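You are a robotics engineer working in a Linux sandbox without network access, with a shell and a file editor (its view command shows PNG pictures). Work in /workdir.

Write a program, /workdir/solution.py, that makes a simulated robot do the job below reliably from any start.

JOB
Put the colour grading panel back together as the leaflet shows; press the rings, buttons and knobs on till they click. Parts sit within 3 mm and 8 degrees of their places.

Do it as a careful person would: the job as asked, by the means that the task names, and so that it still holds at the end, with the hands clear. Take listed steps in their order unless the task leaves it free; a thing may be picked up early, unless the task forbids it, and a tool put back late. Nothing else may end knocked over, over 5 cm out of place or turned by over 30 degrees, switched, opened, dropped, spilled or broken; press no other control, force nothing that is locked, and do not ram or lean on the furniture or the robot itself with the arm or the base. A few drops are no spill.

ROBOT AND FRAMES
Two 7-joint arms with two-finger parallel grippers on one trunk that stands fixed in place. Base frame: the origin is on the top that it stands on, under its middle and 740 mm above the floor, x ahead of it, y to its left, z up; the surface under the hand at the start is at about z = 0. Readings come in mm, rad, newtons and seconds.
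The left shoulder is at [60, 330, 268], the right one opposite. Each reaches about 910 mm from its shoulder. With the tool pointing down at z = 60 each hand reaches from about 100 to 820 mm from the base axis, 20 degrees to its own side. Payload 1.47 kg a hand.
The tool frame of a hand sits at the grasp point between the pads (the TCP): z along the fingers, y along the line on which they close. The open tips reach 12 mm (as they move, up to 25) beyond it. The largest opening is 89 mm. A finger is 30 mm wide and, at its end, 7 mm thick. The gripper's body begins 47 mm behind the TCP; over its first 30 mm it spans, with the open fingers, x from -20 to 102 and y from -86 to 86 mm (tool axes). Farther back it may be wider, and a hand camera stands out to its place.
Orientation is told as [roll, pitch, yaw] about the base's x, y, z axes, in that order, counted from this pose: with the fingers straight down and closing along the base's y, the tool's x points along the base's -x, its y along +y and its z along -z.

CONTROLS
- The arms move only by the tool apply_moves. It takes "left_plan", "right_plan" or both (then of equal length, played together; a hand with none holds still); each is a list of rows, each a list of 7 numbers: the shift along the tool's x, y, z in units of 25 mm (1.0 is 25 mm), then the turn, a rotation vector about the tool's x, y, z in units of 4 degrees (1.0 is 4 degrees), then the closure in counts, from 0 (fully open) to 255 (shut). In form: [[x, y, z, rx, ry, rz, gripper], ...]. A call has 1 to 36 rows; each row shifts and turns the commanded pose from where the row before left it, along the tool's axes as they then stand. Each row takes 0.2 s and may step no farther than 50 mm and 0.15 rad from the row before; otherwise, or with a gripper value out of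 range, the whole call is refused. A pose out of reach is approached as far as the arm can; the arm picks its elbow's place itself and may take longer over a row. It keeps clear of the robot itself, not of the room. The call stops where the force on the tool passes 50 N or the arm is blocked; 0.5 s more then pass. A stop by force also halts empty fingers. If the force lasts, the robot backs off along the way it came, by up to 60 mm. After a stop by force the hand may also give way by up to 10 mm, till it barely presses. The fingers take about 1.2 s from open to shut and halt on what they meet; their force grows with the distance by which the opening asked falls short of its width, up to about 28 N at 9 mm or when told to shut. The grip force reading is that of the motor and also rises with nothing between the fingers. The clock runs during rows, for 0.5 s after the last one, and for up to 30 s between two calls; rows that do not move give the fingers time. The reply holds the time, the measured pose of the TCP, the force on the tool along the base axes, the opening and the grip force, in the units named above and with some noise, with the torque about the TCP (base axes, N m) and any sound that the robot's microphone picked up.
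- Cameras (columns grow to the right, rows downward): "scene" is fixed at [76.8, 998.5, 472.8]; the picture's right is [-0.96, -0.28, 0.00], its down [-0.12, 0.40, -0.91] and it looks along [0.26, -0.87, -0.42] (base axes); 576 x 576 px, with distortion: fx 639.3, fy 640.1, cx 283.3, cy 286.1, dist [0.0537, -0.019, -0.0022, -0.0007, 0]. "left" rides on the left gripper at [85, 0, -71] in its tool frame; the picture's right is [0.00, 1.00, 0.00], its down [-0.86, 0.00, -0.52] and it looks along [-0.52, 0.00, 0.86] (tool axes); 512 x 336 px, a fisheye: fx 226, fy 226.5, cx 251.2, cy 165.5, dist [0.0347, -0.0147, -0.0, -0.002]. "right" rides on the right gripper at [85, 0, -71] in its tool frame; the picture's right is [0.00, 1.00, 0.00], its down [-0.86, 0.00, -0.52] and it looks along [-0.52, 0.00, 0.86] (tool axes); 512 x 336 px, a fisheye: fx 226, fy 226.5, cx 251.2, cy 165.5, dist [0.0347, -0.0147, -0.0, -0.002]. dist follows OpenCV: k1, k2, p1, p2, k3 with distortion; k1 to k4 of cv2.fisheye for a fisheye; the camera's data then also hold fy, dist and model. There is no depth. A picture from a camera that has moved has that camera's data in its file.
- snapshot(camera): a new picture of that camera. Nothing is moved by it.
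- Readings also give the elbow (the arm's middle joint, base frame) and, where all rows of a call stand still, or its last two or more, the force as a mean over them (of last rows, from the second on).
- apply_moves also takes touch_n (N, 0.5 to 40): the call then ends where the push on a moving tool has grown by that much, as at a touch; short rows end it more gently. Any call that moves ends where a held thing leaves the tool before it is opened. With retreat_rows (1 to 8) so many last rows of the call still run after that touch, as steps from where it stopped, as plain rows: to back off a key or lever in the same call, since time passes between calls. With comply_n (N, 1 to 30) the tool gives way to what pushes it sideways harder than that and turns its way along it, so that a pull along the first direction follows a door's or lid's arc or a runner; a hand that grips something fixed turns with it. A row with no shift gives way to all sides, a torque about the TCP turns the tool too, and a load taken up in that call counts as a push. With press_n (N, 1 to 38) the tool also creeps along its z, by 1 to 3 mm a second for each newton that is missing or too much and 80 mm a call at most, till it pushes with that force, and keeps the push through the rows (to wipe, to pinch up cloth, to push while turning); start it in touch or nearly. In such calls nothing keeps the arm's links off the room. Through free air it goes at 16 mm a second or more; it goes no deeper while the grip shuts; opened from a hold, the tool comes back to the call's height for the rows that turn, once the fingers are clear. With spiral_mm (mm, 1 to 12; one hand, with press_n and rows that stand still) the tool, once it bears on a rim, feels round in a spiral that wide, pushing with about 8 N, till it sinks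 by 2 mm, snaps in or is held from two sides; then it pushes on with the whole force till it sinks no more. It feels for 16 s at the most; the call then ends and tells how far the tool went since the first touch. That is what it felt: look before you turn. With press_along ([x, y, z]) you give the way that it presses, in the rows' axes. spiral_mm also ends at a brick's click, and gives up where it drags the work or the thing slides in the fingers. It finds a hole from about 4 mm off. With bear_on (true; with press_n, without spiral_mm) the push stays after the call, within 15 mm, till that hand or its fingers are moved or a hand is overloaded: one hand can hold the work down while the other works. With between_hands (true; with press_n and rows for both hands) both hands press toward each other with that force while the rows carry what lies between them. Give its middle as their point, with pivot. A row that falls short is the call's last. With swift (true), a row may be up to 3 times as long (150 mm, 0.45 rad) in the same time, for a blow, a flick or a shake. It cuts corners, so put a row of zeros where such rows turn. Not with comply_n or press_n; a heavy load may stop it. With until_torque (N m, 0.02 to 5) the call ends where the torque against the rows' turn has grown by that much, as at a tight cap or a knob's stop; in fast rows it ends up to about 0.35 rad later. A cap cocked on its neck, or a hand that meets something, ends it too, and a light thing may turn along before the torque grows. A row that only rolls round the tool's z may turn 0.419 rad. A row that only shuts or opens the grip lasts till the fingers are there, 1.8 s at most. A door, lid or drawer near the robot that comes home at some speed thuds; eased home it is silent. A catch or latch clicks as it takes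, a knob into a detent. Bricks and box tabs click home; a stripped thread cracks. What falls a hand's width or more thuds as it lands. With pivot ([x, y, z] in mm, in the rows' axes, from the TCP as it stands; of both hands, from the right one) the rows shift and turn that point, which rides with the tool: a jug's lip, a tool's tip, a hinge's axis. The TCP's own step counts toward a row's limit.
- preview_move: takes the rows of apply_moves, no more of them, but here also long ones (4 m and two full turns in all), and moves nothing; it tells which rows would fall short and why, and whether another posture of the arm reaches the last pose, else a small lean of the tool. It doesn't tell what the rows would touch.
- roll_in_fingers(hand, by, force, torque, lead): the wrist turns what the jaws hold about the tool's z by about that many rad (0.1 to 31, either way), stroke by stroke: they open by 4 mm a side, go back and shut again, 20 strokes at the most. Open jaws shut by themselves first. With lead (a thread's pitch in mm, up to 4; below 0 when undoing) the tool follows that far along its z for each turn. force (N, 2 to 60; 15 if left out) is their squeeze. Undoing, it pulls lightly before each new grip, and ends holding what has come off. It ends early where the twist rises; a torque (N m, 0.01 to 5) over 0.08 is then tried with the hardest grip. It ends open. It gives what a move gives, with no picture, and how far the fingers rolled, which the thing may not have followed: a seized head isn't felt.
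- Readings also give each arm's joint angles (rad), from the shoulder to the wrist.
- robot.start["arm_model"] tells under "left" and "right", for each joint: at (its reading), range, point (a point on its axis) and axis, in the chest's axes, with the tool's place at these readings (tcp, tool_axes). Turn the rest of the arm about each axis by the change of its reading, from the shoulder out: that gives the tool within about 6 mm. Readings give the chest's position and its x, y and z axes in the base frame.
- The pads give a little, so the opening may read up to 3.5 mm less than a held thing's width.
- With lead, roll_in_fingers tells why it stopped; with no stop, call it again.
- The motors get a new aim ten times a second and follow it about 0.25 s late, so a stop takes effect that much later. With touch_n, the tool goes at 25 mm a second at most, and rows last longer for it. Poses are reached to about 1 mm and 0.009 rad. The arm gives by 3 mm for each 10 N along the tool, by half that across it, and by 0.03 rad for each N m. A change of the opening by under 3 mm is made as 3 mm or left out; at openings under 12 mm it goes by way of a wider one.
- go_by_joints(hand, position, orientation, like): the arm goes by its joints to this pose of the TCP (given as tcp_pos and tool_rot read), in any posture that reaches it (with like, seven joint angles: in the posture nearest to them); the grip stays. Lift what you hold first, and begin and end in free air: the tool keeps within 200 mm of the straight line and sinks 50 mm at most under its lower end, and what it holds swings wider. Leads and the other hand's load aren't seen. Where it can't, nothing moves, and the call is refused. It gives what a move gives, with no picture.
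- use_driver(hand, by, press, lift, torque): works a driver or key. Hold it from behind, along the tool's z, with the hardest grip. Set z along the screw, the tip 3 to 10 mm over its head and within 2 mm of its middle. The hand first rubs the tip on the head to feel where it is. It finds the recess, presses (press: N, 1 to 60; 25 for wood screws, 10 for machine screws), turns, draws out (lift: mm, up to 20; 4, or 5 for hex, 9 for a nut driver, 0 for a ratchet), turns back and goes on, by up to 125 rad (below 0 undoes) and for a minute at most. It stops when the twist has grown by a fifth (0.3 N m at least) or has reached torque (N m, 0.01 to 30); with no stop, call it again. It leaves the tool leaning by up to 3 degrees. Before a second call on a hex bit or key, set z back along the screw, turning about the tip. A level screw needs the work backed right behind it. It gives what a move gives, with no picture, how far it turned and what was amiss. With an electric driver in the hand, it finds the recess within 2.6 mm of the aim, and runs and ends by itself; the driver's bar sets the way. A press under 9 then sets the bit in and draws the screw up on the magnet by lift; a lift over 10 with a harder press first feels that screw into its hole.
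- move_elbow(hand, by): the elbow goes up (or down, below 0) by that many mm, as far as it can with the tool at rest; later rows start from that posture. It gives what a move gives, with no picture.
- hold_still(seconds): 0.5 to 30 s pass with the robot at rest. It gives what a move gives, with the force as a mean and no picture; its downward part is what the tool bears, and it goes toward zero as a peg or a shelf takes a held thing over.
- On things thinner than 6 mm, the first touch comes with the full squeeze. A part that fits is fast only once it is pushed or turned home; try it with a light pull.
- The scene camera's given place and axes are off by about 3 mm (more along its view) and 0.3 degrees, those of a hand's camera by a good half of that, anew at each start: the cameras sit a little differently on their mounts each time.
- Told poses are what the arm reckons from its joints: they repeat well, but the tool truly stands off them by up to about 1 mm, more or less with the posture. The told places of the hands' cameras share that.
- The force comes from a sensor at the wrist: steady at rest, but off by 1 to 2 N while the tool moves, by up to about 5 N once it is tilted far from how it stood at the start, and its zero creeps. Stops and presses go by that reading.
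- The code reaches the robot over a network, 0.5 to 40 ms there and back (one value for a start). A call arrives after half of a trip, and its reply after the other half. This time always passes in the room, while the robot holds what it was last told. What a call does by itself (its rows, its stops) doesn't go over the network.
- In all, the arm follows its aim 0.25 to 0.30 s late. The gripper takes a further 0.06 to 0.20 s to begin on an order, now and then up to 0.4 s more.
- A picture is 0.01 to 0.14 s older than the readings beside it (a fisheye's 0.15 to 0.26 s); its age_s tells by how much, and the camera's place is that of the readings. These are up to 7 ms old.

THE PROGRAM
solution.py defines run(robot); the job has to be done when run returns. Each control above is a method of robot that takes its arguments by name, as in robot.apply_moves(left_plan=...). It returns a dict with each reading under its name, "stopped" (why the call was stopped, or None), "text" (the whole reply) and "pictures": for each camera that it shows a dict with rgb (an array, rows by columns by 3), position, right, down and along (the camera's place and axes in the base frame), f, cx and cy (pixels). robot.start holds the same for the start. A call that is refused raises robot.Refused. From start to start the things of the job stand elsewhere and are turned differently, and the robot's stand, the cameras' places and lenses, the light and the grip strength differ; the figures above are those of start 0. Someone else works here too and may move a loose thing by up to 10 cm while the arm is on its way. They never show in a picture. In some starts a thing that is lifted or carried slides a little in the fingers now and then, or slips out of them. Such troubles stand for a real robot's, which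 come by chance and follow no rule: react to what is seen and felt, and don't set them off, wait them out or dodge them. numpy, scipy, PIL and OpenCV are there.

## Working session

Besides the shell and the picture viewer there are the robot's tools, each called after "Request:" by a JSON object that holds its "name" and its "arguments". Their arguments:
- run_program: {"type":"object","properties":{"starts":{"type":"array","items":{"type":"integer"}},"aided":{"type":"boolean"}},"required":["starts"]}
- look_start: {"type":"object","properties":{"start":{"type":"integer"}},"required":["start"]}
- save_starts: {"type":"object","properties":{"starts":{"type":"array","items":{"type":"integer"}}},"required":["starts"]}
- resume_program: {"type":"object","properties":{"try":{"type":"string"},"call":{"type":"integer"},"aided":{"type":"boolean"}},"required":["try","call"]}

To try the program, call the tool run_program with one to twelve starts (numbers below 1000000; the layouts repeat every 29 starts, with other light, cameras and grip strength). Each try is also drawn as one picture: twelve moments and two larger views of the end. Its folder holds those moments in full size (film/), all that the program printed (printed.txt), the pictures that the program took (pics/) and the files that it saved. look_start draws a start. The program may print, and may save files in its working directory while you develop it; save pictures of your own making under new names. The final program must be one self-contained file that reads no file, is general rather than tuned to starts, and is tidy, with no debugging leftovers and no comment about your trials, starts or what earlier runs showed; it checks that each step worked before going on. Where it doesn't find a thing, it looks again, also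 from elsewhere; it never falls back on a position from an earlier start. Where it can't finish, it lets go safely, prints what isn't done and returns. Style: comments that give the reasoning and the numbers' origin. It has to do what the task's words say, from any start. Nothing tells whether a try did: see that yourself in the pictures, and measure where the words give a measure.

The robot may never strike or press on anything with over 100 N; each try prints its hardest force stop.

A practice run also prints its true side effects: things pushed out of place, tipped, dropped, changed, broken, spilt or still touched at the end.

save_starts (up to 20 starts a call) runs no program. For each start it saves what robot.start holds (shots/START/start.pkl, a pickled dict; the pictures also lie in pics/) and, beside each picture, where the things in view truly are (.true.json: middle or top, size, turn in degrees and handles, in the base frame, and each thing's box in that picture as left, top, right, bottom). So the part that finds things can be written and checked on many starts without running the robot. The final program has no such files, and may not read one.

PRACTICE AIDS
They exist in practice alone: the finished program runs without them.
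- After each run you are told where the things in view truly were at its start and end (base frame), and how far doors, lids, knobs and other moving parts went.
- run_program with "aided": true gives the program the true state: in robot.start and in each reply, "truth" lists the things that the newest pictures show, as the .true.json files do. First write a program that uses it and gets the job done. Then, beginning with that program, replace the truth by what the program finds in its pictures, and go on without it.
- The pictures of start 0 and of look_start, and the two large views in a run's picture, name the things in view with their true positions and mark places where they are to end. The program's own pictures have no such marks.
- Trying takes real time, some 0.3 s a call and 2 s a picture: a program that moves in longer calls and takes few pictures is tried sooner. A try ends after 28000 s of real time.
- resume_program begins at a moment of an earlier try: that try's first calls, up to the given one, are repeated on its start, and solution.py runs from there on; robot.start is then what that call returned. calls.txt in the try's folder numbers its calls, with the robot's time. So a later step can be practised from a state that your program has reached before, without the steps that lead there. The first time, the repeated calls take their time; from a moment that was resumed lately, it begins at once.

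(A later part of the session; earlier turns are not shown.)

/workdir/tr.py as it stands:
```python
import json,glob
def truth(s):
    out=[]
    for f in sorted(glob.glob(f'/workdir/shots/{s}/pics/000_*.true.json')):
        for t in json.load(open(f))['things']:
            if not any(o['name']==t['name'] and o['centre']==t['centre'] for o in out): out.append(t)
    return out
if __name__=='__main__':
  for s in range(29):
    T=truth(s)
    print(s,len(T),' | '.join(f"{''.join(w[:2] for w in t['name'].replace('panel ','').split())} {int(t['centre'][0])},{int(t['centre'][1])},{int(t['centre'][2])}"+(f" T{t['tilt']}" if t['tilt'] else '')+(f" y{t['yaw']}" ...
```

```bash
cd /workdir && cat src/b_view.py; cat dev/hooks.py; cat x/run.py; cat lg.sh ed.py
```

```text
# ---------------------------------------------------------------- pictures
class Camera:
    """What is learnt about a hand's camera during the run; all its pictures share it."""

    def __init__(self):
        self.mount = np.zeros(6)               # shift and turn off its told place, in its own axes
        self.gains = np.ones(3, np.float32)    # takes out its colour cast

    def balance(self, views):
        """The table is grey, and it is the largest bright thing in sight."""
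        points = Chart(10.0, 0.0).points
        colours = []
        for view in views:
            seen_colours, seen = view.sample(points)
            colours.append(seen_colours[seen & (view.steepness(points) > 0.55)])
        colours = np.vstack(colours)
        least = colours.min(1)
        table = np.median(colours[(least > np.percentile(least, 70)) & (least <= np.percentile(least, 95))], 0)
        self.gains *= table.mean() / table


class View:
    """One picture of a hand's fisheye camera, with the tool's pose at that moment."""

    def __init__(self, picture, tcp, tool, opening, camera):
        self.rgb = np.asarray(picture["rgb"]).astype(np.float32)
        self.tcp, self.tool, self.opening, self.camera = tcp, tool, opening, camera
        self.told = np.array(picture["position"], float)
        u, _, vt = np.linalg.svd(np.array([picture["right"], picture["down"], picture["along"]], float))
        self.told_axes = u @ vt
        self.focal = np.array([picture["f"], picture.get("fy", picture["f"])], float)
        self.centre = np.array([picture["cx"], picture["cy"]], float)
        self.dist = np.asarray(picture.get("dist", np.zeros(4)), float)[:4]
        self.clear = self._clear_pixels()

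    @property
    def eye(self):
        return self.told + self.camera.mount[:3] @ self.told_axes

    def project(self, points):
        q = (points - self.eye) @ (self.told_axes.T @ turn(self.camera.mount[3:]))
        radius = np.hypot(q[..., 0], q[..., 1]) + 1e-9
        angle = np.minimum(np.arctan2(radius, q[..., 2]), 1.5)
        bent = angle * np.polyval(np.r_[self.dist[::-1], 1], angle ** 2)
        return q[..., :2] * (bent / radius)[..., None] * self.focal + self.centre

    def paint_out(self, mask, points):
        """Blanks the outline of these points in a mask of the picture's size."""
        cv2.fillConvexPoly(mask, cv2.convexHull(np.rint(self.project(points)).astype(np.int32)), 0)

    def _clear_pixels(self):
        """1 where the picture shows the room, not the lens's rim or the gripper."""
        rows, columns = np.indices(self.rgb.shape[:2])
        mask = (np.hypot(columns - self.centre[0], rows - self.centre[1]) < 1.08 * self.focal[0]).astype(np.uint8)
        for low, high in finger_boxes(self.opening) + [([-20, -55, -65], [21, 55, -46])]:
            self.paint_out(mask, self.tcp + corners(low, high) @ self.tool.T)
        mask[[0, -1]] = 0
        return mask

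    def sample(self, points, mask=None):
        """The colours seen at a grid of points, and which of them are in clear sight."""
        px = self.project(points).astype(np.float32)
        seen = cv2.remap(self.clear if mask is None else mask, px[..., 0], px[..., 1], cv2.INTER_NEAREST)
        colours = cv2.remap(self.rgb, px[..., 0], px[..., 1], cv2.INTER_CUBIC, borderMode=cv2.BORDER_REPLICATE)
        return np.clip(colours, 0, 255) * self.camera.gains, seen > 0

    def steepness(self, points):
        """The cosine of the angle between the line of sight and the vertical."""
        return unit(self.eye - points)[..., 2]

    def sharpness(self, points):
        """Pixels per mm on a level surface at these points."""
        return self.focal[0] * self.steepness(points) / norm(self.eye - points)


def grid(origin, first, second, rows, columns):
    return origin + np.arange(rows)[:, None, None] * first + np.arange(columns)[None, :, None] * second


class Chart:
    """The table within the arms' reach, as seen from above: rows run along x, columns along y."""
    LOW = np.array([-60.0, -780.0])
    HIGH = np.array([720.0, 780.0])

    def __init__(self, step, z):
        self.step = step
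        rows, columns = ((self.HIGH - self.LOW) / step).astype(int)
        self.points = grid(at_height(self.LOW, z), level(0) * step, level(np.pi / 2) * step, rows, columns)

    def mosaic(self, views):
        """Each spot from the view that shows it best."""
        image = np.zeros(self.points.shape, np.float32)
        best = np.zeros(self.points.shape[:2])
        for view in views:
            colours, seen = view.sample(self.points)
            quality = view.sharpness(self.points) * seen
            better = quality > np.maximum(best, 0.15)
            image[better], best[better] = colours[better], quality[better]
        return image, best > 0


def hue_and_saturation(rgb):
    hsv = cv2.cvtColor(np.asarray(rgb, np.float32).reshape(-1, 1, 3), cv2.COLOR_RGB2HSV).reshape(np.shape(rgb))
    return hsv[..., 0], hsv[..., 1]


def warmth(rgb):
    """Log of red over blue: about 0.5 on the brown mat and its rim, about 0 on anything grey."""
    return np.log((rgb[..., 0] + 8) / (rgb[..., 2] + 8))


# ---------------------------------------------------------------- the mat
def find_mat(views):
    """The mat's place, or None. It tells how high a part lies and where a finger has room."""
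    chart = Chart(8.0, MAT_TOP)
    image, seen = chart.mosaic(views)
    lit = seen & (image.mean(-1) > 0.4 * np.percentile(image.mean(-1)[seen], 80))
    brown = (np.clip(warmth(image) / 0.1 - 2, -1, 1) * lit).astype(np.float32)
    cells = (np.moveaxis(np.indices((125, 125)), 0, -1) - 62) * chart.step
    found = []
    for yaw in np.radians(np.arange(-90, 90, 3)):
        outside = Plate(np.zeros(2), yaw, MAT_HALF, MAT_TOP).outside(cells)
        outline = -np.sign(outside) * (np.abs(outside) < 40)
        score = cv2.filter2D(brown, -1, (outline / np.abs(outline).sum()).astype(np.float32),
                             borderType=cv2.BORDER_CONSTANT)
        best = np.unravel_index(score.argmax(), score.shape)
        found.append((score[best], Plate(chart.points[best][:2], yaw, MAT_HALF, MAT_TOP)))
    score, mat = max(found, key=lambda f: f[0])
    if score < 0.4:
        return None
    for span in (25, 8):
        mat = fit_mat_edges(mat, views, span)
    return mat


def fit_mat_edges(mat, views, span):
    """Fits the outline to where brown turns grey. Only views from over the mat count for an
    edge: from outside, its side would be taken for its top."""
    offsets = np.arange(-span, span + 0.1, 0.5)
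    found = []
    for axis, sign in itertools.product((0, 1), (-1, 1)):
        outward, along = np.eye(2)[axis] * sign, np.eye(2)[1 - axis]
        stations = np.arange(20 - mat.half[1 - axis], mat.half[1 - axis] - 19, 15)
        points = mat.place(stations[:, None, None] * along + (mat.half[axis] + offsets)[:, None] * outward)
        for view in views:
            if mat.local(view.eye) @ outward > mat.half[axis] + 5:
                continue
            colours, seen = view.sample(points)
            profile = cv2.GaussianBlur(warmth(colours), (9, 1), 2)
            fall = profile[:, :-4] - profile[:, 4:]
            for i, j in enumerate(fall.argmax(1)):
                if seen[i].all() and fall[i, j] > 0.08 and view.sharpness(points[i, j]) > 0.4:
                    found.append((*points[i, j + 2, :2], *outward))
    if len(found) < 10:
        return mat
    found = np.array(found)

    def gaps(x):
        local = Plate(x[:2], x[2], mat.half, mat.top).local(found[:, :2])
        return np.r_[(local * found[:, 2:]).sum(1) - np.abs(found[:, 2:]) @ mat.half, (x[:2] - mat.middle) / 50]

    x = least_squares(gaps, np.r_[mat.middle, mat.yaw], loss="soft_l1", f_scale=0.7, x_scale=[1, 1, 0.003]).x
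    return Plate(x[:2], x[2], mat.half, mat.top)


# ---------------------------------------------------------------- the panel
def rough_panels(views):
    """Likely places of the panel, the best first: a dark rectangle with a pattern of white ink."""
    chart = Chart(3.0, PANEL_TOP)
    image, seen = chart.mosaic(views)
    grey = image.mean(-1)
    dark = seen & (warmth(image) < 0.15) & (hue_and_saturation(image)[1] < 0.4) & (grey < 150)
    body = cv2.morphologyEx(dark.astype(np.uint8), cv2.MORPH_CLOSE, np.ones((5, 5), np.uint8))
    smooth = cv2.medianBlur(grey.astype(np.uint8), 9).astype(np.float32)
    ink = np.clip((grey - smooth) / (smooth + 10) * 2, 0, 1) * body
    ink = cv2.GaussianBlur(ink.astype(np.float32), (0, 0), 1.0)
    body = body.astype(np.float32)
    reach = 72
    cells = (np.moveaxis(np.indices((2 * reach + 1,) * 2), 0, -1) - reach) * chart.step
    found = []
    for yaw in np.radians(np.arange(0, 360, 3)):
        model = Plate(np.zeros(2), yaw, PANEL_HALF, PANEL_TOP)
        outside, uv = model.outside(cells), model.local(cells)
        inside, border = outside < -4, (outside > 6) & (outside < 20)
        printed = np.zeros(inside.shape, bool)
        for u, v, long, high in LABELS:
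            printed |= (np.abs(uv[..., 0] - u) < long) & (np.abs(uv[..., 1] - v) < high + 1)
        shape = inside / inside.sum() - 0.5 * border / border.sum()
        pattern = printed / printed.sum() - inside / inside.sum()
        score = (cv2.filter2D(body, -1, shape.astype(np.float32), borderType=cv2.BORDER_CONSTANT)
                 + 3 * cv2.filter2D(ink, -1, pattern.astype(np.float32), borderType=cv2.BORDER_CONSTANT))
        best = np.unravel_index(score.argmax(), score.shape)
        found.append((score[best], Plate(chart.points[best][:2], yaw, PANEL_HALF, PANEL_TOP)))
    return [panel for _, panel in sorted(found, key=lambda f: -f[0])[:6]]


def read_labels(view, panel, slack, cover=()):
    """The labels seen within slack of where they should be: rows of (index, column, row).
    cover holds the parts that may stand in the way."""
    mask = view.clear.copy()
    for part in cover:
        view.paint_out(mask, hull_points(part))
    step, axes, found = 0.4, panel.axes(), []
    for index, (u, v, long, high) in enumerate(LABELS):
        middle = panel.place((u, v))
        if view.steepness(middle) < 0.62 or view.sharpness(middle) < 0.55:
            continue
        box = np.rint(np.array([high + 2.2, long + 2.5]) / step).astype(int)
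        half = box + int(slack / step)
        points = grid(middle - step * (half[0] * axes[:, 1] + half[1] * axes[:, 0]),
                      step * axes[:, 1], step * axes[:, 0], *(2 * half + 1))
        colours, seen = view.sample(points, mask)
        if seen.mean() < 0.7:
            continue
        grey = colours.mean(-1)
        ground = np.percentile(grey[seen], 30)
        ink = np.clip(grey / (ground + 1) - 1, 0, 3) * seen
        band = cv2.blur(ink, (int(2 * long / step) | 1, int(2 * high / step) | 1), borderType=cv2.BORDER_CONSTANT)
        inner = band[box[0]:-box[0], box[1]:-box[1]]
        row, column = np.unravel_index(inner.argmax(), inner.shape)
        window = np.s_[row:row + 2 * box[0] + 1, column:column + 2 * box[1] + 1]
        if inner.max() < 0.25 or not seen[window].all():
            continue
        weight = np.clip(ink[window] / np.percentile(ink[window], 98) - 0.2, 0, 1)
        weight /= weight.sum()
        spot = np.tensordot(weight, points[window], 2)
        spread = np.sqrt(np.tensordot(weight, ((points[window] - spot) @ axes[:, :2]) ** 2, 2))
        # Ink spread evenly over a length 2a has a standard deviation of 0.58 a.
        if abs(spread[0] / (0.58 * long) - 1) < 0.14 and spread[1] < 0.58 * high + 0.8:
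            found.append((index, *view.project(spot)))
    return np.array(found).reshape(-1, 3)


def fit_panel(panel, sightings, camera):
    """Fits the panel's place to labels read in several views: (view, rows of read_labels).
    If the views' camera is given, its mount is fitted too. Returns the panel and how many labels
    agree with it."""
    start = np.r_[panel.middle, panel.yaw, 0.0]
    # Loose ties keep what the labels leave open. A tool stands off its reading by about 1 mm, and a
    # camera off its told place by 2 mm (more along its view) and 0.003 rad; a label by 0.3 pixels.
    spreads = np.array([30, 30, 0.1, 0.7])
    if camera:
        start, spreads = np.r_[start, camera.mount], np.r_[spreads, 2, 2, 3, [0.003] * 3]

    def misses(x):
        model = Plate(x[:2], x[2], PANEL_HALF, PANEL_TOP + x[3])
        if camera:
            camera.mount = x[4:].copy()
        out = []
        for view, rows in sightings:
            places = model.place(LABELS[rows[:, 0].astype(int), :2])
            out.append(((view.project(places) - rows[:, 1:]) * view.steepness(places)[:, None] ** 2).ravel())
        return np.concatenate(out + [0.3 * np.r_[x[:3] - start[:3], x[3:]] / spreads])

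    x = least_squares(misses, start, loss="soft_l1", f_scale=0.4, x_scale=spreads.clip(0, 2)).x
    agreed = int((norm(misses(x)[:-len(x)].reshape(-1, 2)) < 1.5).sum())
    return Plate(x[:2], x[2], PANEL_HALF, PANEL_TOP), agreed


def settle_panel(panel, views, slacks, cover=(), camera=None):
    agreed = 0
    for slack in slacks:
        sightings = [(view, read_labels(view, panel, slack, cover)) for view in views]
        if sum(len(rows) for _, rows in sightings) < 2:
            return panel, 0
        panel, agreed = fit_panel(panel, sightings, camera)
    return panel, agreed


def find_panel(views, cover=()):
    """The panel's place, or None."""
    fits = [settle_panel(panel, views, (6, 3), cover) for panel in rough_panels(views)]
    panel, agreed = max(fits, key=lambda fit: fit[1])
    return panel if agreed >= 6 else None


# ---------------------------------------------------------------- the leaflet
@dataclass
class Leaflet:
    """It stands behind the mat and leans back. On it, a runs to the right and h up its face."""
    foot: np.ndarray
    yaw: float
    LEAN, HALF_WIDTH, LENGTH = 0.515, 212.0, 320.0
    # Its picture "from above": the panel's middle (a, h) and the scale.
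    PLAN, SCALE = np.array([128.3, 72.0]), 0.393

    def axes(self):
        """Columns: a, h, and the normal that points behind it."""
        return turn(UP * self.yaw) @ turn([0, self.LEAN, 0]) @ np.array([[0, 0, 1], [-1, 0, 0], [0, 1, 0.0]])

    def place(self, ah):
        return at_height(self.foot, 0.0) + np.asarray(ah) @ self.axes()[:, :2].T

    def inside(self, points):
        """How deep these points lie in the leaflet and its stand (below 0: clear of them)."""
        a, h, behind = np.moveaxis((points - at_height(self.foot, 0.0)) @ self.axes(), -1, 0)
        return np.minimum(np.minimum(behind, self.HALF_WIDTH - np.abs(a)), self.LENGTH * np.cos(self.LEAN) - points[..., 2])

    def outlines(self):
        """Its face in tiles, since the fisheye bends long edges."""
        return [self.place(corners([a, h], [a + 53, h + 78]))
                for a in np.arange(-4, 4) * 53 for h in 10 + np.arange(4) * 78]


def leaflet_print():
    """The bottom row of the leaflet's pictures, a cell to a mm from (a, h) = (-205, 20): 1 is paper."""
    sheet = np.ones((106, 410), np.float32)
    for shade, outline in ((0.45, [(-183, 88), (-104, 73), (-116, 35), (-195, 50)]),
                           (0.0, [(-73, 117), (46, 94), (29, 38), (-92, 62)]),
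                           (0.0, [(61, 34), (196, 34), (196, 110), (61, 110)])):
        cv2.fillConvexPoly(sheet, np.array(outline) + (205, -20), shade)
    for kind, seats in SEATS.items():
        for seat in seats:
            spot = np.rint(Leaflet.PLAN + np.array(seat) * Leaflet.SCALE + (205, -20)).astype(int)
            cv2.circle(sheet, spot, round(SIZE[kind][0] * Leaflet.SCALE), 0.6, -1)
    return sheet


def find_leaflet(views, mat):
    """The leaflet's place, or None: where its print agrees best with the views."""
    sheet = leaflet_print()

    def agreement(x, step):
        cells = np.moveaxis(np.indices(sheet.shape)[::-1], 0, -1)[step // 2::step, step // 2::step] + (-205, 20)
        wanted = cv2.GaussianBlur(sheet, (0, 0), step / 2)[step // 2::step, step // 2::step]
        points, total = Leaflet(x[:2], x[2]).place(cells), 0.0
        for view in views:
            colours, seen = view.sample(points)
            if seen.sum() > 20:
                grey, model = (v[seen] - v[seen].mean() for v in (colours.mean(-1), wanted))
                fit = grey @ model / (norm(grey) * norm(model) + 1e-6)
                total += (fit - 0.3) * (seen * view.sharpness(points)).mean()
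        return total

    views = sorted(views, key=lambda v: -v.sample(Leaflet(mat.place((MAT_HALF[0] + 35, 0))[:2], mat.yaw).place(
        grid(np.array([-200.0, 30]), np.array([0, 20.0]), np.array([40.0, 0]), 5, 11)))[1].sum())[:4]
    x = max((np.r_[mat.place((MAT_HALF[0] + back, side))[:2], mat.yaw]
             for back in range(0, 121, 12) for side in range(-150, 151, 15)), key=lambda x: agreement(x, 10))
    for mm, step in [(8, 6), (4, 4), (4, 4), (2, 3), (2, 3), (1, 2), (0.5, 2)]:
        x = max((x + np.array(d) * [mm, mm, mm / 300] for d in itertools.product((-1, 0, 1), repeat=3)),
                key=lambda x: agreement(x, step))
    return Leaflet(x[:2], x[2]) if agreement(x, 2) > 0.08 else None


def read_leaflet(view, leaflet):
    """The colour that the picture "from above" shows at each seat, kind by kind, or None if
    this view doesn't tell it clearly."""
    plan = {}
    for kind, seats in SEATS.items():
        dots = grid(np.full(2, -0.6), np.array([0.3, 0]), np.array([0, 0.3]), 5, 5).reshape(-1, 2) * SIZE[kind][0]
        colours, seen = view.sample(leaflet.place(leaflet.PLAN + (np.array(seats)[:, None] + dots) * leaflet.SCALE))
        if not seen.all():
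            return None
        hue, saturation = hue_and_saturation(colours.mean(1))

        def agreement(order):
            return sum(saturation[i] * np.cos(np.radians(hue[i] - HUES[c])) for i, c in enumerate(order) if c in HUES)

        best, *others = sorted(set(itertools.permutations(KIT[kind])), key=agreement, reverse=True)
        if others and agreement(best) - agreement(others[0]) < 0.05:
            return None
        plan[kind] = list(best)
    return plan




# ======================= dev hooks
import pickle as _pk, time as _tm, traceback as _tb
_LOG = []
_CLK = [0.0, 0]
def _f(v):
    if isinstance(v, Part): return f"<{v.colour} {v.kind} {v.middle.round(1)} T{np.degrees(v.tilt()):.0f} sh{v.share:.2f} ld{v.lead:.0f} pr{v.promise:.2f}>"
    if isinstance(v, Pose):
        y, l = yaw_and_lean(v.axes); return f"<{v.point.round(1)} y{np.degrees(y):.0f} l{np.degrees(norm(l)):.0f}>"
    if isinstance(v, Grasp): return f"<grasp {_f(v.pose)} w{v.width} o{v.opening} d{v.direct}>"
    if isinstance(v, Seat): return f"<seat {v.colour} {v.kind} {v.uv[0]:.0f}>"
    if isinstance(v, Hand): return v.name
    if isinstance(v, np.ndarray): return str(v.round(1))
    if isinstance(v, (bool, np.bool_, int, float, str)) or v is None: return str(v)
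    return '.'
import builtins as _bi
_OUT = open('log.txt', 'w', buffering=1)
def _say(*a): _bi.print(f"[{_CLK[0]:6.1f} #{_CLK[1]}]", *a, file=_OUT)
def print(*a): _say('!!', *a); _bi.print(*a)
def _wrap(owner, name):
    fn = getattr(owner, name) if owner else globals()[name]
    def w(*a, **k):
        t = _tm.process_time()
        r = fn(*a, **k)
        _say(name, *[x for x in map(_f, a) if x != '.'], '->', _f(r), *([np.round(a[1].joints, 1).tolist()] if name == 'go' else []), f'({_tm.process_time()-t:.1f}s)')
        return r
    if owner: setattr(owner, name, w)
    else: globals()[name] = w
for _n in ('examine', 'pick', 'set_down', 'insert', 'press_home', 'shows', 'go', 'hunt', 'recover', 'find_panel_again'): _wrap(Job, _n)
_TR = [None]
def _true(point):
    T = [t for t in (_TR[0] or []) if 'grading' not in t['name']]
    return min(T, key=lambda t: norm(np.array(t['centre']) - point)) if T else None
_fh0 = fit_held
def fit_held(held, view):
    r = _fh0(held, view); t = _true(Pose(view.tcp, view.tool).place(held.middle))
    _say('held', held.kind, held.middle.round(1), 'seen', r and ((r.middle - held.middle).round(1), 'perp %.1f' % norm(np.cross(r.middle - held.middle, unit(held.middle - CAMERA))), 'T%.0f' % np.degrees(np.pi - r.tilt())), *(('TRUE', ((np.array(t['centre']) - view.tcp) @ view.tool - held.middle).round(1), 'T%s' % t['tilt']) if t else ()))
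    return r
_ex0 = Job.examine
def _ex(self, hand, part):
    r = _ex0(self, hand, part); t = _true((r or part).middle)
    if t and (not r or norm(r.middle - t['centre']) > 2.6 or abs(np.degrees(r.tilt()) - t['tilt']) > 8 and r.kind != 'ball' or r.kind not in t['name']): _say('  TRUE', t['name'], t['centre'], 'T', t['tilt'])
    return r
Job.examine = _ex
_np0 = Job.note_parts
def _np(self, *a, **k):
    _np0(self, *a, **k); _say('loose:', *map(_f, self.room.loose))
Job.note_parts = _np
_sp0 = Job.sight_panel
def _sp(self, hand, view):
    old = self.room.panel; r = _sp0(self, hand, view); p = self.room.panel
    _say('sight', r, p.middle.round(2), round(np.degrees(p.yaw), 2), 'd', (p.middle - old.middle).round(2), 'labels', len(read_labels(view, p, 1.5, self.room.seated())))
    return r
Job.sight_panel = _sp
_sv0 = Job.survey
def _sv(self):
    _sv0(self); r = self.room
    _say('mat', r.mat.middle.round(1), 'panel', r.panel.middle.round(1), round(np.degrees(r.panel.yaw), 1), 'leaf', r.leaflet.foot.round(), 'stands', np.round(r.stands).tolist(), [s.colour[0] for s in self.seats])
    _LOG.append(dict(room=((r.mat.middle, r.mat.yaw), (r.panel.middle, r.panel.yaw), (r.leaflet.foot, r.leaflet.yaw)), cams={h.name: (h.camera.mount, h.camera.gains) for h in self.hands}))
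Job.survey = _sv
_look0 = Hand.look
def _look(self):
    rep = self.robot.snapshot(camera=self.name); pic = rep["pictures"][self.name]; _TR[0] = rep.get('truth')
    d = dict(pic); d['truth'] = _TR[0]; d['rgb'] = np.array(d['rgb']); d.update(hand=self.name, tcp=self.pose.point, R=self.pose.axes, width=self.opening, tag='run', call=_CLK[1], held=self.held and (self.held.kind, self.held.colour, self.held.middle, self.held.axes))
    _LOG.append(d)
    return View(pic, self.pose.point, self.pose.axes, self.opening, self.camera)
Hand.look = _look
class _Robot:
    def __init__(s, r): s.r = r; s.start = r.start; s.Refused = r.Refused; s.prev = 0
    def __getattr__(s, n):
        fn = getattr(s.r, n)
        def w(**k):
            _CLK[1] += 1
            r = fn(**k); _CLK[0] = r.get('clock', _CLK[0])
            if n == 'preview_move' and 'short' in r['text']: _say('  preview', r['text'][:150])
            if n == 'apply_moves':
                h = 'left' if 'left_plan' in k else 'right'; o = {a: b for a, b in k.items() if 'plan' not in a}
                ex = [l for l in r['text'].split('\n') if any(w in l for w in ('heard', 'short', 'went since'))]
                if o or r['stopped'] or ex: _say('  call', h, o, r[h + '_tcp_pos'], 'F', r[h + '_ft_force'], 'w', r[h + '_grip_width'], str(r['stopped'])[:110], *[e[:150] for e in ex])
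            return r
        return w
_run0 = run
def run(robot):
    t = _tm.time()
    try: (globals().get('experiment') or _run0)(_Robot(robot))
    except Exception: print(_tb.format_exc())
    _pk.dump(_LOG, open('log.pkl', 'wb'))
    print('clock %.0f calls %d pics %d real %.0f cpu %.0f' % (_CLK[0], _CLK[1], len(_LOG), _tm.time() - t, _tm.process_time()))
import sys,glob,pickle,os,time
sys.path.insert(0,'/workdir')
from mont import mont
from tr import truth
for f in sorted(glob.glob('/workdir/src/[a-z]_*.py')): exec(compile(open(f).read(),f,'exec'))
def loadrun(name):
    log=pickle.load(open(f'/workdir/runs/{name}/log.pkl','rb')); cams={'left':Camera(),'right':Camera()}; V=[]; room=None
    for d in log:
        if 'room' in d:
            m,p,l=d['room']; room=Room(Plate(*m,MAT_HALF,MAT_TOP),Plate(*p,PANEL_HALF,PANEL_TOP),Leaflet(*l),[Seat(k,c,uv) for k in KIT for c,uv in zip(KIT[k],SEATS[k])])
            for h in cams: cams[h].mount[:],cams[h].gains[:]=d['cams'][h]
        elif 'rgb' in d:
            v=View(d,d['tcp'],d['R'],d['width'],cams[d['hand']]); v.hand=d['hand']; v.call=d['call']; v.held=d['held'] and Part(*d['held']); v.d=d; V.append(v)
    return V,room
def at(V,call): return min(V,key=lambda v:abs(v.call-call))
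def bgr(v): return np.ascontiguousarray(v.rgb[...,::-1].astype(np.uint8))
class FakeRobot:
    def __init__(s,j=0.0):
        s.start={}
        for h,y in (('left',400),('right',-400)):
            s.start.update({h+'_tcp_pos':[330,y,120],h+'_tool_rot':[0,0,np.pi],h+'_grip_width':88,h+'_joint angles':[0,0,0,0,0,0,j]})
def F(p):
    y,l=yaw_and_lean(p.axes); return f"<{p.point.round(1)} y{np.degrees(y):.0f} l{np.degrees(norm(l)):.0f}>"
import re
def loose_from(name,n=0):
    f=f'/workdir/runs/{name}/log.txt'; f=f if os.path.exists(f) else f.replace('log.txt','printed.txt')
    l=[l for l in open(f) if 'loose:' in l][n]; out=[]
    for c,k,m,t,sh,pr in re.findall(r'<(\w+) (\w+) \[(.*?)\] T(\d+) sh(\S+) ld\S+ pr([-\d.]+)>',l):
        p=Part(k,c,np.array(m.split(),float),turn([np.radians(int(t)),0,0])); p.share=float(sh); p.promise=float(pr); out.append(p)
    return out
#!/bin/bash
# lg.sh run_dir from to : compact log
awk -v a=${2:-0} -v b=${3:-99999} '{ if (match($0,/^\[ *[0-9.]+/)) t=substr($0,2,RLENGTH-1)+0; if (t>=a && t<=b) print }' $(ls runs/$1/log.txt 2>/dev/null || echo runs/$1/printed.txt) | grep -v "] go " | grep -v "'touch_n': 4.5.*None$" | sed -e 's/stopped in row [0-9]* ([a-z]* hand): //; s/; the commanded pose.*went since the first touch:/ went/; s/the force on the tool changed by as much as was asked.*heard/TOUCH heard/; s/the force on the tool changed by as much.*/TOUCH/; s/it sank and bears again, or is held from two sides/SANK/; s/ sh0.00 ld0 pr0.00//g; s/([0-9.]*s)$//; s/  */ /g' | cut -c1-${W:-230}
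def sub(p,a,b,n=1):
    s=open(p).read(); assert s.count(a)>=1,(p,a); assert n!=1 or s.count(a)==1,(p,a,s.count(a)); open(p,'w').write(s.replace(a,b))
def between(p,a,b,new):
    s=open(p).read(); i=s.index(a); j=s.index(b,i) if b else len(s); open(p,'w').write(s[:i]+new+s[j:])
A,B,C,D,E,F,G=['/workdir/src/'+n for n in ('a_head.py','b_view.py','c_fit.py','d_find.py','e_hand.py','f_plan.py','g_job.py')]
H='/workdir/dev/hooks.py'
```

```bash
cd /workdir && ls runs | tail -30; cat dev/x1.py; ls runs/011_start8; head -c 1500 runs/011_start8/calls.txt; echo; W=200 ./lg.sh 011_start8 | tail -50
```

```text
005_start0
006_start0
007_start15
007_start26
007_start7
007_start8
008_start0
008_start11
008_start17
008_start18
008_start19
008_start2
008_start23
008_start3
008_start4
008_start5
008_start6
008_start9
009_start0
010_start1
010_start5
011_start0
011_start15
011_start18
011_start2
011_start26
011_start4
011_start7
011_start8
012_start26
def experiment(robot):
    print({k:v for k,v in robot.start.items() if k.startswith('right')})
    r=robot.preview_move(right_plan=[[0,0,-1.5,0,0,0,255]]); print(r['text'][:400])
    r=robot.preview_move(right_plan=[[0,0,0,0,0,2,255]]); print(r['text'][:400])
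    r=robot.preview_move(right_plan=[[0,0,0,0,0,-2,255]]); print(r['text'][:400])
    r=robot.move_elbow(hand='right',by=100); print({k:v for k,v in r.items() if k.startswith('right')}, r['text'][-300:])
    r=robot.move_elbow(hand='right',by=200); print({k:v for k,v in r.items() if k.startswith('right')}, r['text'][-300:])
calls.txt
film
film.png
log.pkl
pics
printed.txt
solution.py
1 6.4 s apply_moves
2 11.7 s apply_moves
3 11.7 s snapshot
4 14.0 s apply_moves
5 14.0 s snapshot
6 16.1 s apply_moves
7 16.1 s snapshot
8 18.3 s apply_moves
9 18.3 s snapshot
10 21.2 s apply_moves
11 24.1 s apply_moves
12 24.1 s snapshot
13 26.9 s apply_moves
14 26.9 s snapshot
15 29.2 s apply_moves
16 29.2 s snapshot
17 31.5 s apply_moves
18 31.5 s snapshot
19 33.6 s apply_moves
20 33.6 s snapshot
21 35.7 s apply_moves
22 35.7 s snapshot
23 39.1 s preview_move
24 43.0 s apply_moves
25 43.0 s snapshot
26 43.1 s preview_move
27 47.2 s apply_moves
28 47.2 s snapshot
29 47.4 s preview_move
30 51.1 s apply_moves
31 51.1 s snapshot
32 56.4 s apply_moves
33 56.4 s preview_move
34 59.3 s apply_moves
35 59.3 s snapshot
36 59.3 s preview_move
37 63.5 s apply_moves
38 63.5 s snapshot
39 76.8 s preview_move
40 79.3 s apply_moves
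41 79.3 s snapshot
42 79.5 s preview_move
43 80.8 s apply_moves
44 80.8 s snapshot
45 83.9 s apply_moves
46 85.7 s apply_moves
47 86.6 s apply_moves
48 86.7 s preview_move
49 89.0 s apply_moves
50 89.0 s snapshot
51 90.1 s apply_moves
52 92.8 s apply_moves
53 93.9 s apply_moves
54 94.9 s apply_moves
55 94.9 s snapshot
56 94.9 s preview_move
57 96.8 s apply_moves
58 96.8 s snapshot
59 97.0 s preview_move
60 98.5 s apply_moves
61 98.5 s snapshot
62 101.6 s apply_moves
63 103.6 s apply_moves
64 104.5 s apply_moves
65 104.6 s preview_move
66 107.7 s apply_moves
67 107.7 s snapshot
68 108.8 s apply_moves
69 111.5 s apply_moves
70 112.7 s apply_moves
71 113.6 s apply
[ 679.9 #479] recover right <seat white button -112> -> None 
[ 682.8 #482] examine right <silver knob [ 424.8 -131.6 18.8] T0 sh0.37 ld7 pr1.24> -> <silver knob [ 424.6 -130.9 18.8] T0 sh0.46 ld9 pr1.24> 
[ 690.8 #488] pick right <silver knob [ 424.6 -130.9 18.8] T0 sh0.46 ld9 pr1.24> <seat silver knob 140> -> <grasp <[ 424.6 -130.9 41. ] y122 l0> w20.0 o33.0 dTrue> 
[ 694.8 #491] sight True [339.52 99.31] 270.15 d [-0.98 -0.31] labels 4
[ 694.8 #491] held knob [ 0.1 0. 21.5] seen (array([-0.2, 0.3, 1.4]), 'perp 0.9', 'T1') TRUE [0.9 0.1 0.8] T0
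[ 700.2 #493] call right {'touch_n': 5} [412.1, -40.3, 76.7] F [-0.1, -0.2, 1.0] w 19.9 TOUCH
[ 707.1 #494] call right {'press_n': 20, 'spiral_mm': 4} [411.9, -41.1, 74.6] F [0.5, 0.5, -0.3] w 19.9 SANK went [-0.3, -0.8, -2.2] heard: snap
[ 709.1 #496] insert right <seat silver knob 140> -> True 
[ 711.9 #499] examine right <blue knob [ 495.5 -241.4 18.8] T0 sh0.46 ld10 pr1.32> -> <blue knob [ 495.1 -240.9 18.8] T0 sh0.48 ld8 pr1.32> 
[ 720.0 #505] pick right <blue knob [ 495.1 -240.9 18.8] T0 sh0.48 ld8 pr1.32> <seat blue knob 84> -> <grasp <[ 495.1 -240.9 41. ] y101 l0> w20.0 o33.0 dTrue> 
[ 724.8 #508] sight True [339.49 98.95] 270.17 d [-0.03 -0.36] labels 3
[ 724.8 #508] held knob [-0. 0. 23.4] seen (array([-0.9, -0.1, -0.8]), 'perp 1.2', 'T5') TRUE [ 0.3 0.3 -1.1] T0
[ 729.7 #510] call right {'touch_n': 5} [411.6, 15.7, 82.9] F [0.2, 0.0, 0.3] w 19.5 TOUCH
[ 736.5 #511] call right {'press_n': 20, 'spiral_mm': 4} [412.0, 15.0, 75.1] F [0.1, 1.1, -1.1] w 19.5 SANK went [0.2, -0.8, -1.1] heard: snap
[ 738.3 #513] insert right <seat blue knob 84> -> True 
[ 743.6 #516] examine right <green knob [ 203.6 -282.5 18.8] T0 sh0.32 ld3 pr1.02> -> <green knob [ 204.7 -281.9 18.8] T0 sh0.50 ld9 pr1.02> 
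[ 743.6 #517] preview right hand would fall short: row 11 (row 11: the arm would meet the robot's body; short by 31.0 mm and 0.0 rad; another posture of the arm reaches the
[ 752.9 #523] pick right <green knob [ 204.7 -281.9 18.8] T0 sh0.50 ld9 pr1.02> <seat green knob 28> -> <grasp <[ 208.3 -282.8 43.7] y166 l20> w20.0 o33.0 dFalse> 
[ 759.2 #526] call right {'touch_n': 3.5} [269.9, -177.8, 42.8] F [0.0, -0.4, 1.4] w 19.9 None
[ 761.2 #528] set_down right <seat green knob 28> -> None 
[ 763.8 #531] examine right <green knob [ 268.2 -174.7 18.8] T0 sh0.00 ld0 pr1.50> -> <green knob [ 268.1 -174.4 18.8] T0 sh0.49 ld7 pr1.50> 
[ 771.6 #537] pick right <green knob [ 268.1 -174.4 18.8] T0 sh0.49 ld7 pr1.50> <seat green knob 28> -> <grasp <[ 268.1 -174.4 41. ] y120 l0> w20.0 o33.0 dTrue> 
[ 778.5 #540] sight True [340.21 99.36] 270.13 d [0.72 0.42] labels 11
[ 778.5 #540] held knob [-0.1 0. 22. ] seen (array([-1.5, -0.2, 1.7]), 'perp 0.2', 'T3') TRUE [ 0.1 -0.1 -0.2] T0
[ 783.2 #542] call right {'touch_n': 5} [412.3, 71.8, 83.3] F [0.0, -0.5, 0.0] w 19.9 TOUCH
[ 789.7 #543] call right {'press_n': 20, 'spiral_mm': 4} [412.1, 70.8, 75.1] F [0.5, 0.4, 0.7] w 19.9 SANK went [-0.1, -0.9, -1.2] heard: snap
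[ 791.5 #545] insert right <seat green knob 28> -> True 
[ 794.9 #548] examine right <red knob [ 365.3 -277.4 18.8] T0 sh0.27 ld1 pr0.73> -> <red knob [ 365. -276.7 18.8] T0 sh0.46 ld8 pr0.73> 
[ 803.9 #554] pick right <red knob [ 365. -276.7 18.8] T0 sh0.46 ld8 pr0.73> <seat red knob -28> -> <grasp <[ 365. -276.7 41. ] y-155 l0> w20.0 o33.0 dTrue> 
[ 808.3 #557] sight True [340.22 99.3 ] 270.06 d [ 0.01 -0.06] labels 7
[ 808.3 #557] held knob [-0.6 0. 22.5] seen (array([-1.8, 0.2, 1.6]), 'perp 0.3', 'T2') TRUE [ 0. -0. -0.5] T0
[ 814.1 #559] call right {'touch_n': 5} [411.3, 128.3, 77.0] F [0.0, -0.4, 1.2] w 19.9 TOUCH
[ 820.3 #560] call right {'press_n': 20, 'spiral_mm': 4} [411.3, 126.2, 75.5] F [0.3, 0.5, 1.0] w 19.9 SANK went [-0.3, -2.1, -1.3] heard: snap
[ 822.4 #562] insert right <seat red knob -28> -> True 
[ 825.4 #565] examine right <silver knob [ 348.8 -150.7 18.8] T0 sh0.32 ld2 pr0.95> -> <silver knob [ 349.3 -150.5 18.8] T0 sh0.43 ld6 pr0.95> 
[ 834.3 #571] pick right <silver knob [ 349.3 -150.5 18.8] T0 sh0.43 ld6 pr0.95> <seat silver knob -84> -> <grasp <[ 349.3 -150.5 41. ] y-140 l0> w20.0 o33.0 dTrue> 
[ 838.7 #574] sight True [340.32 99.2 ] 269.95 d [ 0.1 -0.1] labels 7
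[ 838.7 #574] held knob [-0.1 0. 22.4] seen (array([-0.6, 0.3, 0.7]), 'perp 0.3', 'T1') TRUE [ 0.3 0.5 -0.1] T1
[ 843.5 #576] call right {'touch_n': 5} [412.4, 182.6, 83.4] F [0.0, -0.2, 0.2] w 19.9 TOUCH
[ 850.1 #577] call right {'press_n': 20, 'spiral_mm': 4} [412.5, 181.6, 74.6] F [0.2, 0.0, 0.1] w 19.9 SANK went [0.0, -1.0, -2.1] heard: snap
[ 852.2 #579] insert right <seat silver knob -84> -> True 
[ 856.2 #582] examine right <silver knob [ 463.5 -316.8 18.8] T0 sh0.26 ld5 pr0.86> -> <silver knob [ 462.9 -316.7 18.8] T0 sh0.39 ld6 pr0.86> 
[ 864.4 #588] pick right <silver knob [ 462.9 -316.7 18.8] T0 sh0.39 ld6 pr0.86> <seat silver knob -140> -> <grasp <[ 462.9 -316.7 41. ] y-155 l0> w20.0 o33.0 dTrue> 
[ 869.8 #591] sight True [340.38 98.22] 269.83 d [ 0.06 -0.98] labels 6
[ 869.8 #591] held knob [ 0.6 0. 22.3] seen (array([-0.6, 0.3, 0.3]), 'perp 0.4', 'T0') TRUE [-0.7 0.8 0.2] T1
[ 874.5 #593] call right {'touch_n': 5} [413.2, 238.3, 83.4] F [-0.1, -0.1, 0.3] w 19.9 TOUCH
[ 881.2 #594] call right {'press_n': 20, 'spiral_mm': 4} [412.5, 236.7, 75.1] F [-0.4, 1.6, 0.8] w 19.9 SANK went [-0.5, -1.7, -1.5] heard: snap
[ 883.2 #596] insert right <seat silver knob -140> -> True 
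Not done: white button, red button
clock 890 calls 597 pics 120 real 1398 cpu 74
```

```bash
cd /workdir && grep -n "no way\|Trouble\|button:" runs/011_start8/printed.txt | head -30; W=420 ./lg.sh 011_start8 440 560 | head -50
```

```text
82:white button: the white button is no longer where it was
156:red button: the right hand finds no way there
161:red button: the right hand finds no way there
166:red button: the right hand finds no way there
171:red button: the right hand finds no way there
176:red button: the right hand finds no way there
181:red button: the right hand finds no way there
186:red button: the right hand finds no way there
191:red button: the right hand finds no way there
196:red button: the right hand finds no way there
213:white button: the right hand finds no way there
219:white button: the right hand finds no way there
225:white button: the right hand finds no way there
243:white button: the right hand finds no way there
255:white button: the right hand finds no way there
267:white button: the right hand finds no way there
275:white button: the right hand finds no way there
287:white button: the right hand finds no way there
293:white button: the right hand finds no way there
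[ 444.0 #301] examine right <red button [ 235.3 -344.4 6. ] T180 sh0.39 ld17 pr0.75> -> <red button [ 235.1 -344. 6. ] T180 sh0.39 ld15 pr0.75> 
red button: the right hand finds no way there
[ 452.6 #304] recover right <seat red button 0> -> None 
[ 461.9 #310] examine right <red button [ 235.1 -344. 6. ] T180 sh0.39 ld15 pr0.75> -> <red button [ 235.1 -344.2 6. ] T180 sh0.41 ld12 pr0.75> 
red button: the right hand finds no way there
[ 470.5 #313] recover right <seat red button 0> -> None 
[ 477.2 #319] examine right <red button [ 235.1 -344.2 6. ] T180 sh0.41 ld12 pr0.75> -> <red button [ 235.1 -344.5 6. ] T180 sh0.41 ld18 pr0.75> 
red button: the right hand finds no way there
[ 485.9 #322] recover right <seat red button 0> -> None 
[ 492.6 #328] examine right <red button [ 235.1 -344.5 6. ] T180 sh0.41 ld18 pr0.75> -> <red button [ 234.9 -344.7 6. ] T180 sh0.43 ld18 pr0.75> 
red button: the right hand finds no way there
[ 501.2 #331] recover right <seat red button 0> -> None 
[ 507.9 #337] examine right <red button [ 234.9 -344.7 6. ] T180 sh0.43 ld18 pr0.75> -> <red button [ 235.1 -344.4 6. ] T180 sh0.44 ld20 pr0.75> 
red button: the right hand finds no way there
[ 516.5 #340] recover right <seat red button 0> -> None 
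[ 523.2 #346] examine right <red button [ 235.1 -344.4 6. ] T180 sh0.44 ld20 pr0.75> -> <red button [ 234.9 -344.5 6. ] T180 sh0.44 ld20 pr0.75> 
red button: the right hand finds no way there
[ 531.8 #349] recover right <seat red button 0> -> None 
[ 537.0 #352] examine right <yellow button [ 233.9 -196.8 16.3] T0 sh0.29 ld6 pr1.02> -> <yellow button [ 234.4 -196. 16.3] T0 sh0.55 ld36 pr1.02> 
[ 545.0 #358] pick right <yellow button [ 234.4 -196. 16.3] T0 sh0.55 ld36 pr1.02> <seat yellow button -56> -> <grasp <[ 234.4 -196. 39. ] y-67 l0> w19.0 o32.0 dTrue> 
[ 549.4 #361] sight True [340.5 99.62] 270.03 d [0.22 0.1 ] labels 7
[ 549.4 #361] held button [ 0. 0. 22.3] seen (array([-2.4, 0. , 2.2]), 'perp 0.3', 'T2') TRUE [-0.1 -0.1 0.1] T0
[ 553.7 #363] call right {'touch_n': 5} [362.6, 155.9, 78.3] F [-0.5, 0.0, 0.6] w 18.7 TOUCH
[ 556.6 #364] call right {'press_n': 20, 'spiral_mm': 4} [362.1, 155.6, 72.9] F [-0.1, 0.4, 1.2] w 18.7 SANK went [-0.5, -0.3, -5.5] heard: snap
[ 558.5 #366] insert right <seat yellow button -56> -> True 
```

```bash
cd /workdir && grep "loose:" runs/011_start8/printed.txt | sed -e 's/  */ /g' | awk 'NR<=3' | cut -c1-2600; sed -n 80,90p runs/011_start8/printed.txt | cut -c1-300
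```

```text
[ 63.5 #38] loose: <silver ring [271.6 435.7 16.8] T0 sh0.50 ld312 pr1.40> <silver ring [451.8 435.2 16.8] T0 sh0.48 ld226 pr1.37> <blue knob [ 495.5 -241.4 18.8] T0 sh0.46 ld10 pr1.32> <silver knob [ 424.8 -131.6 18.8] T0 sh0.37 ld7 pr1.24> <silver knob [ 350.2 -150.2 18.8] T0 sh0.35 ld11 pr1.22> <red knob [ 365.6 -277.3 18.8] T0 sh0.38 ld7 pr1.13> <orange ball [276. 345.4 32.3] T0 sh0.46 ld111 pr1.12> <silver ring [361.4 344.8 16.8] T0 sh0.34 ld202 pr1.06> <yellow button [ 234.2 -196. 16.3] T0 sh0.27 ld12 pr1.05> <green knob [ 204.5 -282. 18.8] T0 sh0.35 ld7 pr1.04> <white ball [446. 345.2 32.3] T0 sh0.48 ld90 pr1.03> <teal ball [361.1 435.4 32.3] T0 sh0.41 ld85 pr0.93> <red button [ 235.1 -344. 6. ] T0 sh0.25 ld4 pr0.92> <green button [ 236.2 -158. 16.3] T0 sh0.23 ld3 pr0.92> <silver knob [ 463.5 -316.8 18.8] T0 sh0.26 ld5 pr0.86> <white button [ 179.2 -153.2 10.8] T26 sh-0.08 ld2 pr0.32> <silver knob [ 184.9 -210.3 12.7] T64 sh-0.16 ld1 pr0.26>
[ 250.1 #168] loose: <white button [ 178.9 -154. 11.2] T50 sh0.15 ld5 pr0.69> <white button [ 183.2 -209.1 12.8] T41 sh0.20 ld2 pr0.54> <white button [246. -43. 58.7] T63 sh-0.04 ld1 pr0.38> <white ball [240.7 -74.8 66.3] T0 sh-0.10 ld-13 pr0.20> <blue knob [ 495.5 -241.4 18.8] T0 sh0.46 ld10 pr1.32> <silver knob [ 424.8 -131.6 18.8] T0 sh0.37 ld7 pr1.24> <silver knob [ 350.2 -150.2 18.8] T0 sh0.35 ld11 pr1.22> <red knob [ 365.6 -277.3 18.8] T0 sh0.38 ld7 pr1.13> <yellow button [ 234.2 -196. 16.3] T0 sh0.27 ld12 pr1.05> <green knob [ 204.5 -282. 18.8] T0 sh0.35 ld7 pr1.04> <red button [ 235.1 -344. 6. ] T0 sh0.25 ld4 pr0.92> <green button [ 236.2 -158. 16.3] T0 sh0.23 ld3 pr0.92> <silver knob [ 463.5 -316.8 18.8] T0 sh0.26 ld5 pr0.86>
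[ 253.2 #171] loose: <yellow button [ 234.5 -196.4 16.3] T0 sh0.42 ld18 pr1.21> <green knob [ 205. -282.4 18.8] T0 sh0.39 ld4 pr1.12> <green button [ 236.8 -158.5 16.3] T0 sh0.31 ld0 pr1.08> <white button [ 179.7 -155.1 11.3] T134 sh0.06 ld0 pr0.52> <white button [ 183.6 -210. 12.2] T34 sh0.07 ld1 pr0.49> <silver knob [253.2 -41.7 55.5] T81 sh-0.01 ld0 pr0.40> <white button [350.7 -18.4 56. ] T51 sh-0.01 ld0 pr0.39> <white button [350.7 32.3 56.5] T136 sh-0.00 ld0 pr0.38> <white button [410.8 -48. 60.2] T116 sh-0.11 ld0 pr0.23> <white ball [271.4 -79.9 69.4] T0 sh-0.18 ld-25 pr0.19> <blue knob [ 495.5 -241.4 18.8] T0 sh0.46 ld10 pr1.32> <silver knob [ 424.8 -131.6 18.8] T0 sh0.37 ld7 pr1.24> <red knob [ 365.6 -277.3 18.8] T0 sh0.38 ld7 pr1.13> <red button [ 235.1 -344. 6. ] T0 sh0.25 ld4 pr0.92> <silver knob [ 463.5 -316.8 18.8] T0 sh0.26 ld5 pr0.86>
[ 235.0 #159]   TRUE white panel button [183.0, -209.0, 12.0] T 34
[ 240.0 #161] go right -> <grasp <[ 179.5 -153.8   31.4] y-152 l28> w19.0 o26.0 dFalse> (0.5s)
white button: the white button is no longer where it was
[ 245.9 #165] recover right <seat white button 112> -> None (0.0s)
[ 250.1 #167] go right -> <[117.3 -95.5 150. ] y137 l0> (0.0s)
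[ 250.1 #168] loose: <white button [ 178.9 -154.    11.2] T50 sh0.15 ld5 pr0.69> <white button [ 183.2 -209.1   12.8] T41 sh0.20 ld2 pr0.54> <white button [246.  -43.   58.7] T63 sh-0.04 ld1 pr0.38> <white ball [240.7 -74.8  66.3] T0 sh-0.10 ld-13 pr0.20> <blue knob [ 495.5 -241.4   18.8] T0 sh0.46 
[ 253.2 #170] go right -> <[227.3 -95.5 150. ] y136 l0> (0.0s)
[ 253.2 #171] loose: <yellow button [ 234.5 -196.4   16.3] T0 sh0.42 ld18 pr1.21> <green knob [ 205.  -282.4   18.8] T0 sh0.39 ld4 pr1.12> <green button [ 236.8 -158.5   16.3] T0 sh0.31 ld0 pr1.08> <white button [ 179.7 -155.1   11.3] T134 sh0.06 ld0 pr0.52> <white button [ 183.6 -210.    12.2] T34 
[ 260.8 #173] go right -> <[ 120.5 -105.7  150. ] y-134 l0> (0.0s)
[ 260.8 #174] loose: <yellow button [ 234.1 -196.4   16.3] T0 sh0.34 ld8 pr1.06> <silver knob [ 350.  -150.5   18.8] T0 sh0.31 ld3 pr1.05> <green button [ 236.3 -158.4   16.3] T0 sh0.27 ld4 pr0.96> <green knob [ 203.7 -281.7   18.8] T0 sh0.26 ld1 pr0.78> <red knob [ 365.3 -277.4   18.8] T0 sh0.27 ld
[ 268.6 #176] go right -> <[ 149.5 -148.3  162.5] y16 l14> (0.0s)
```

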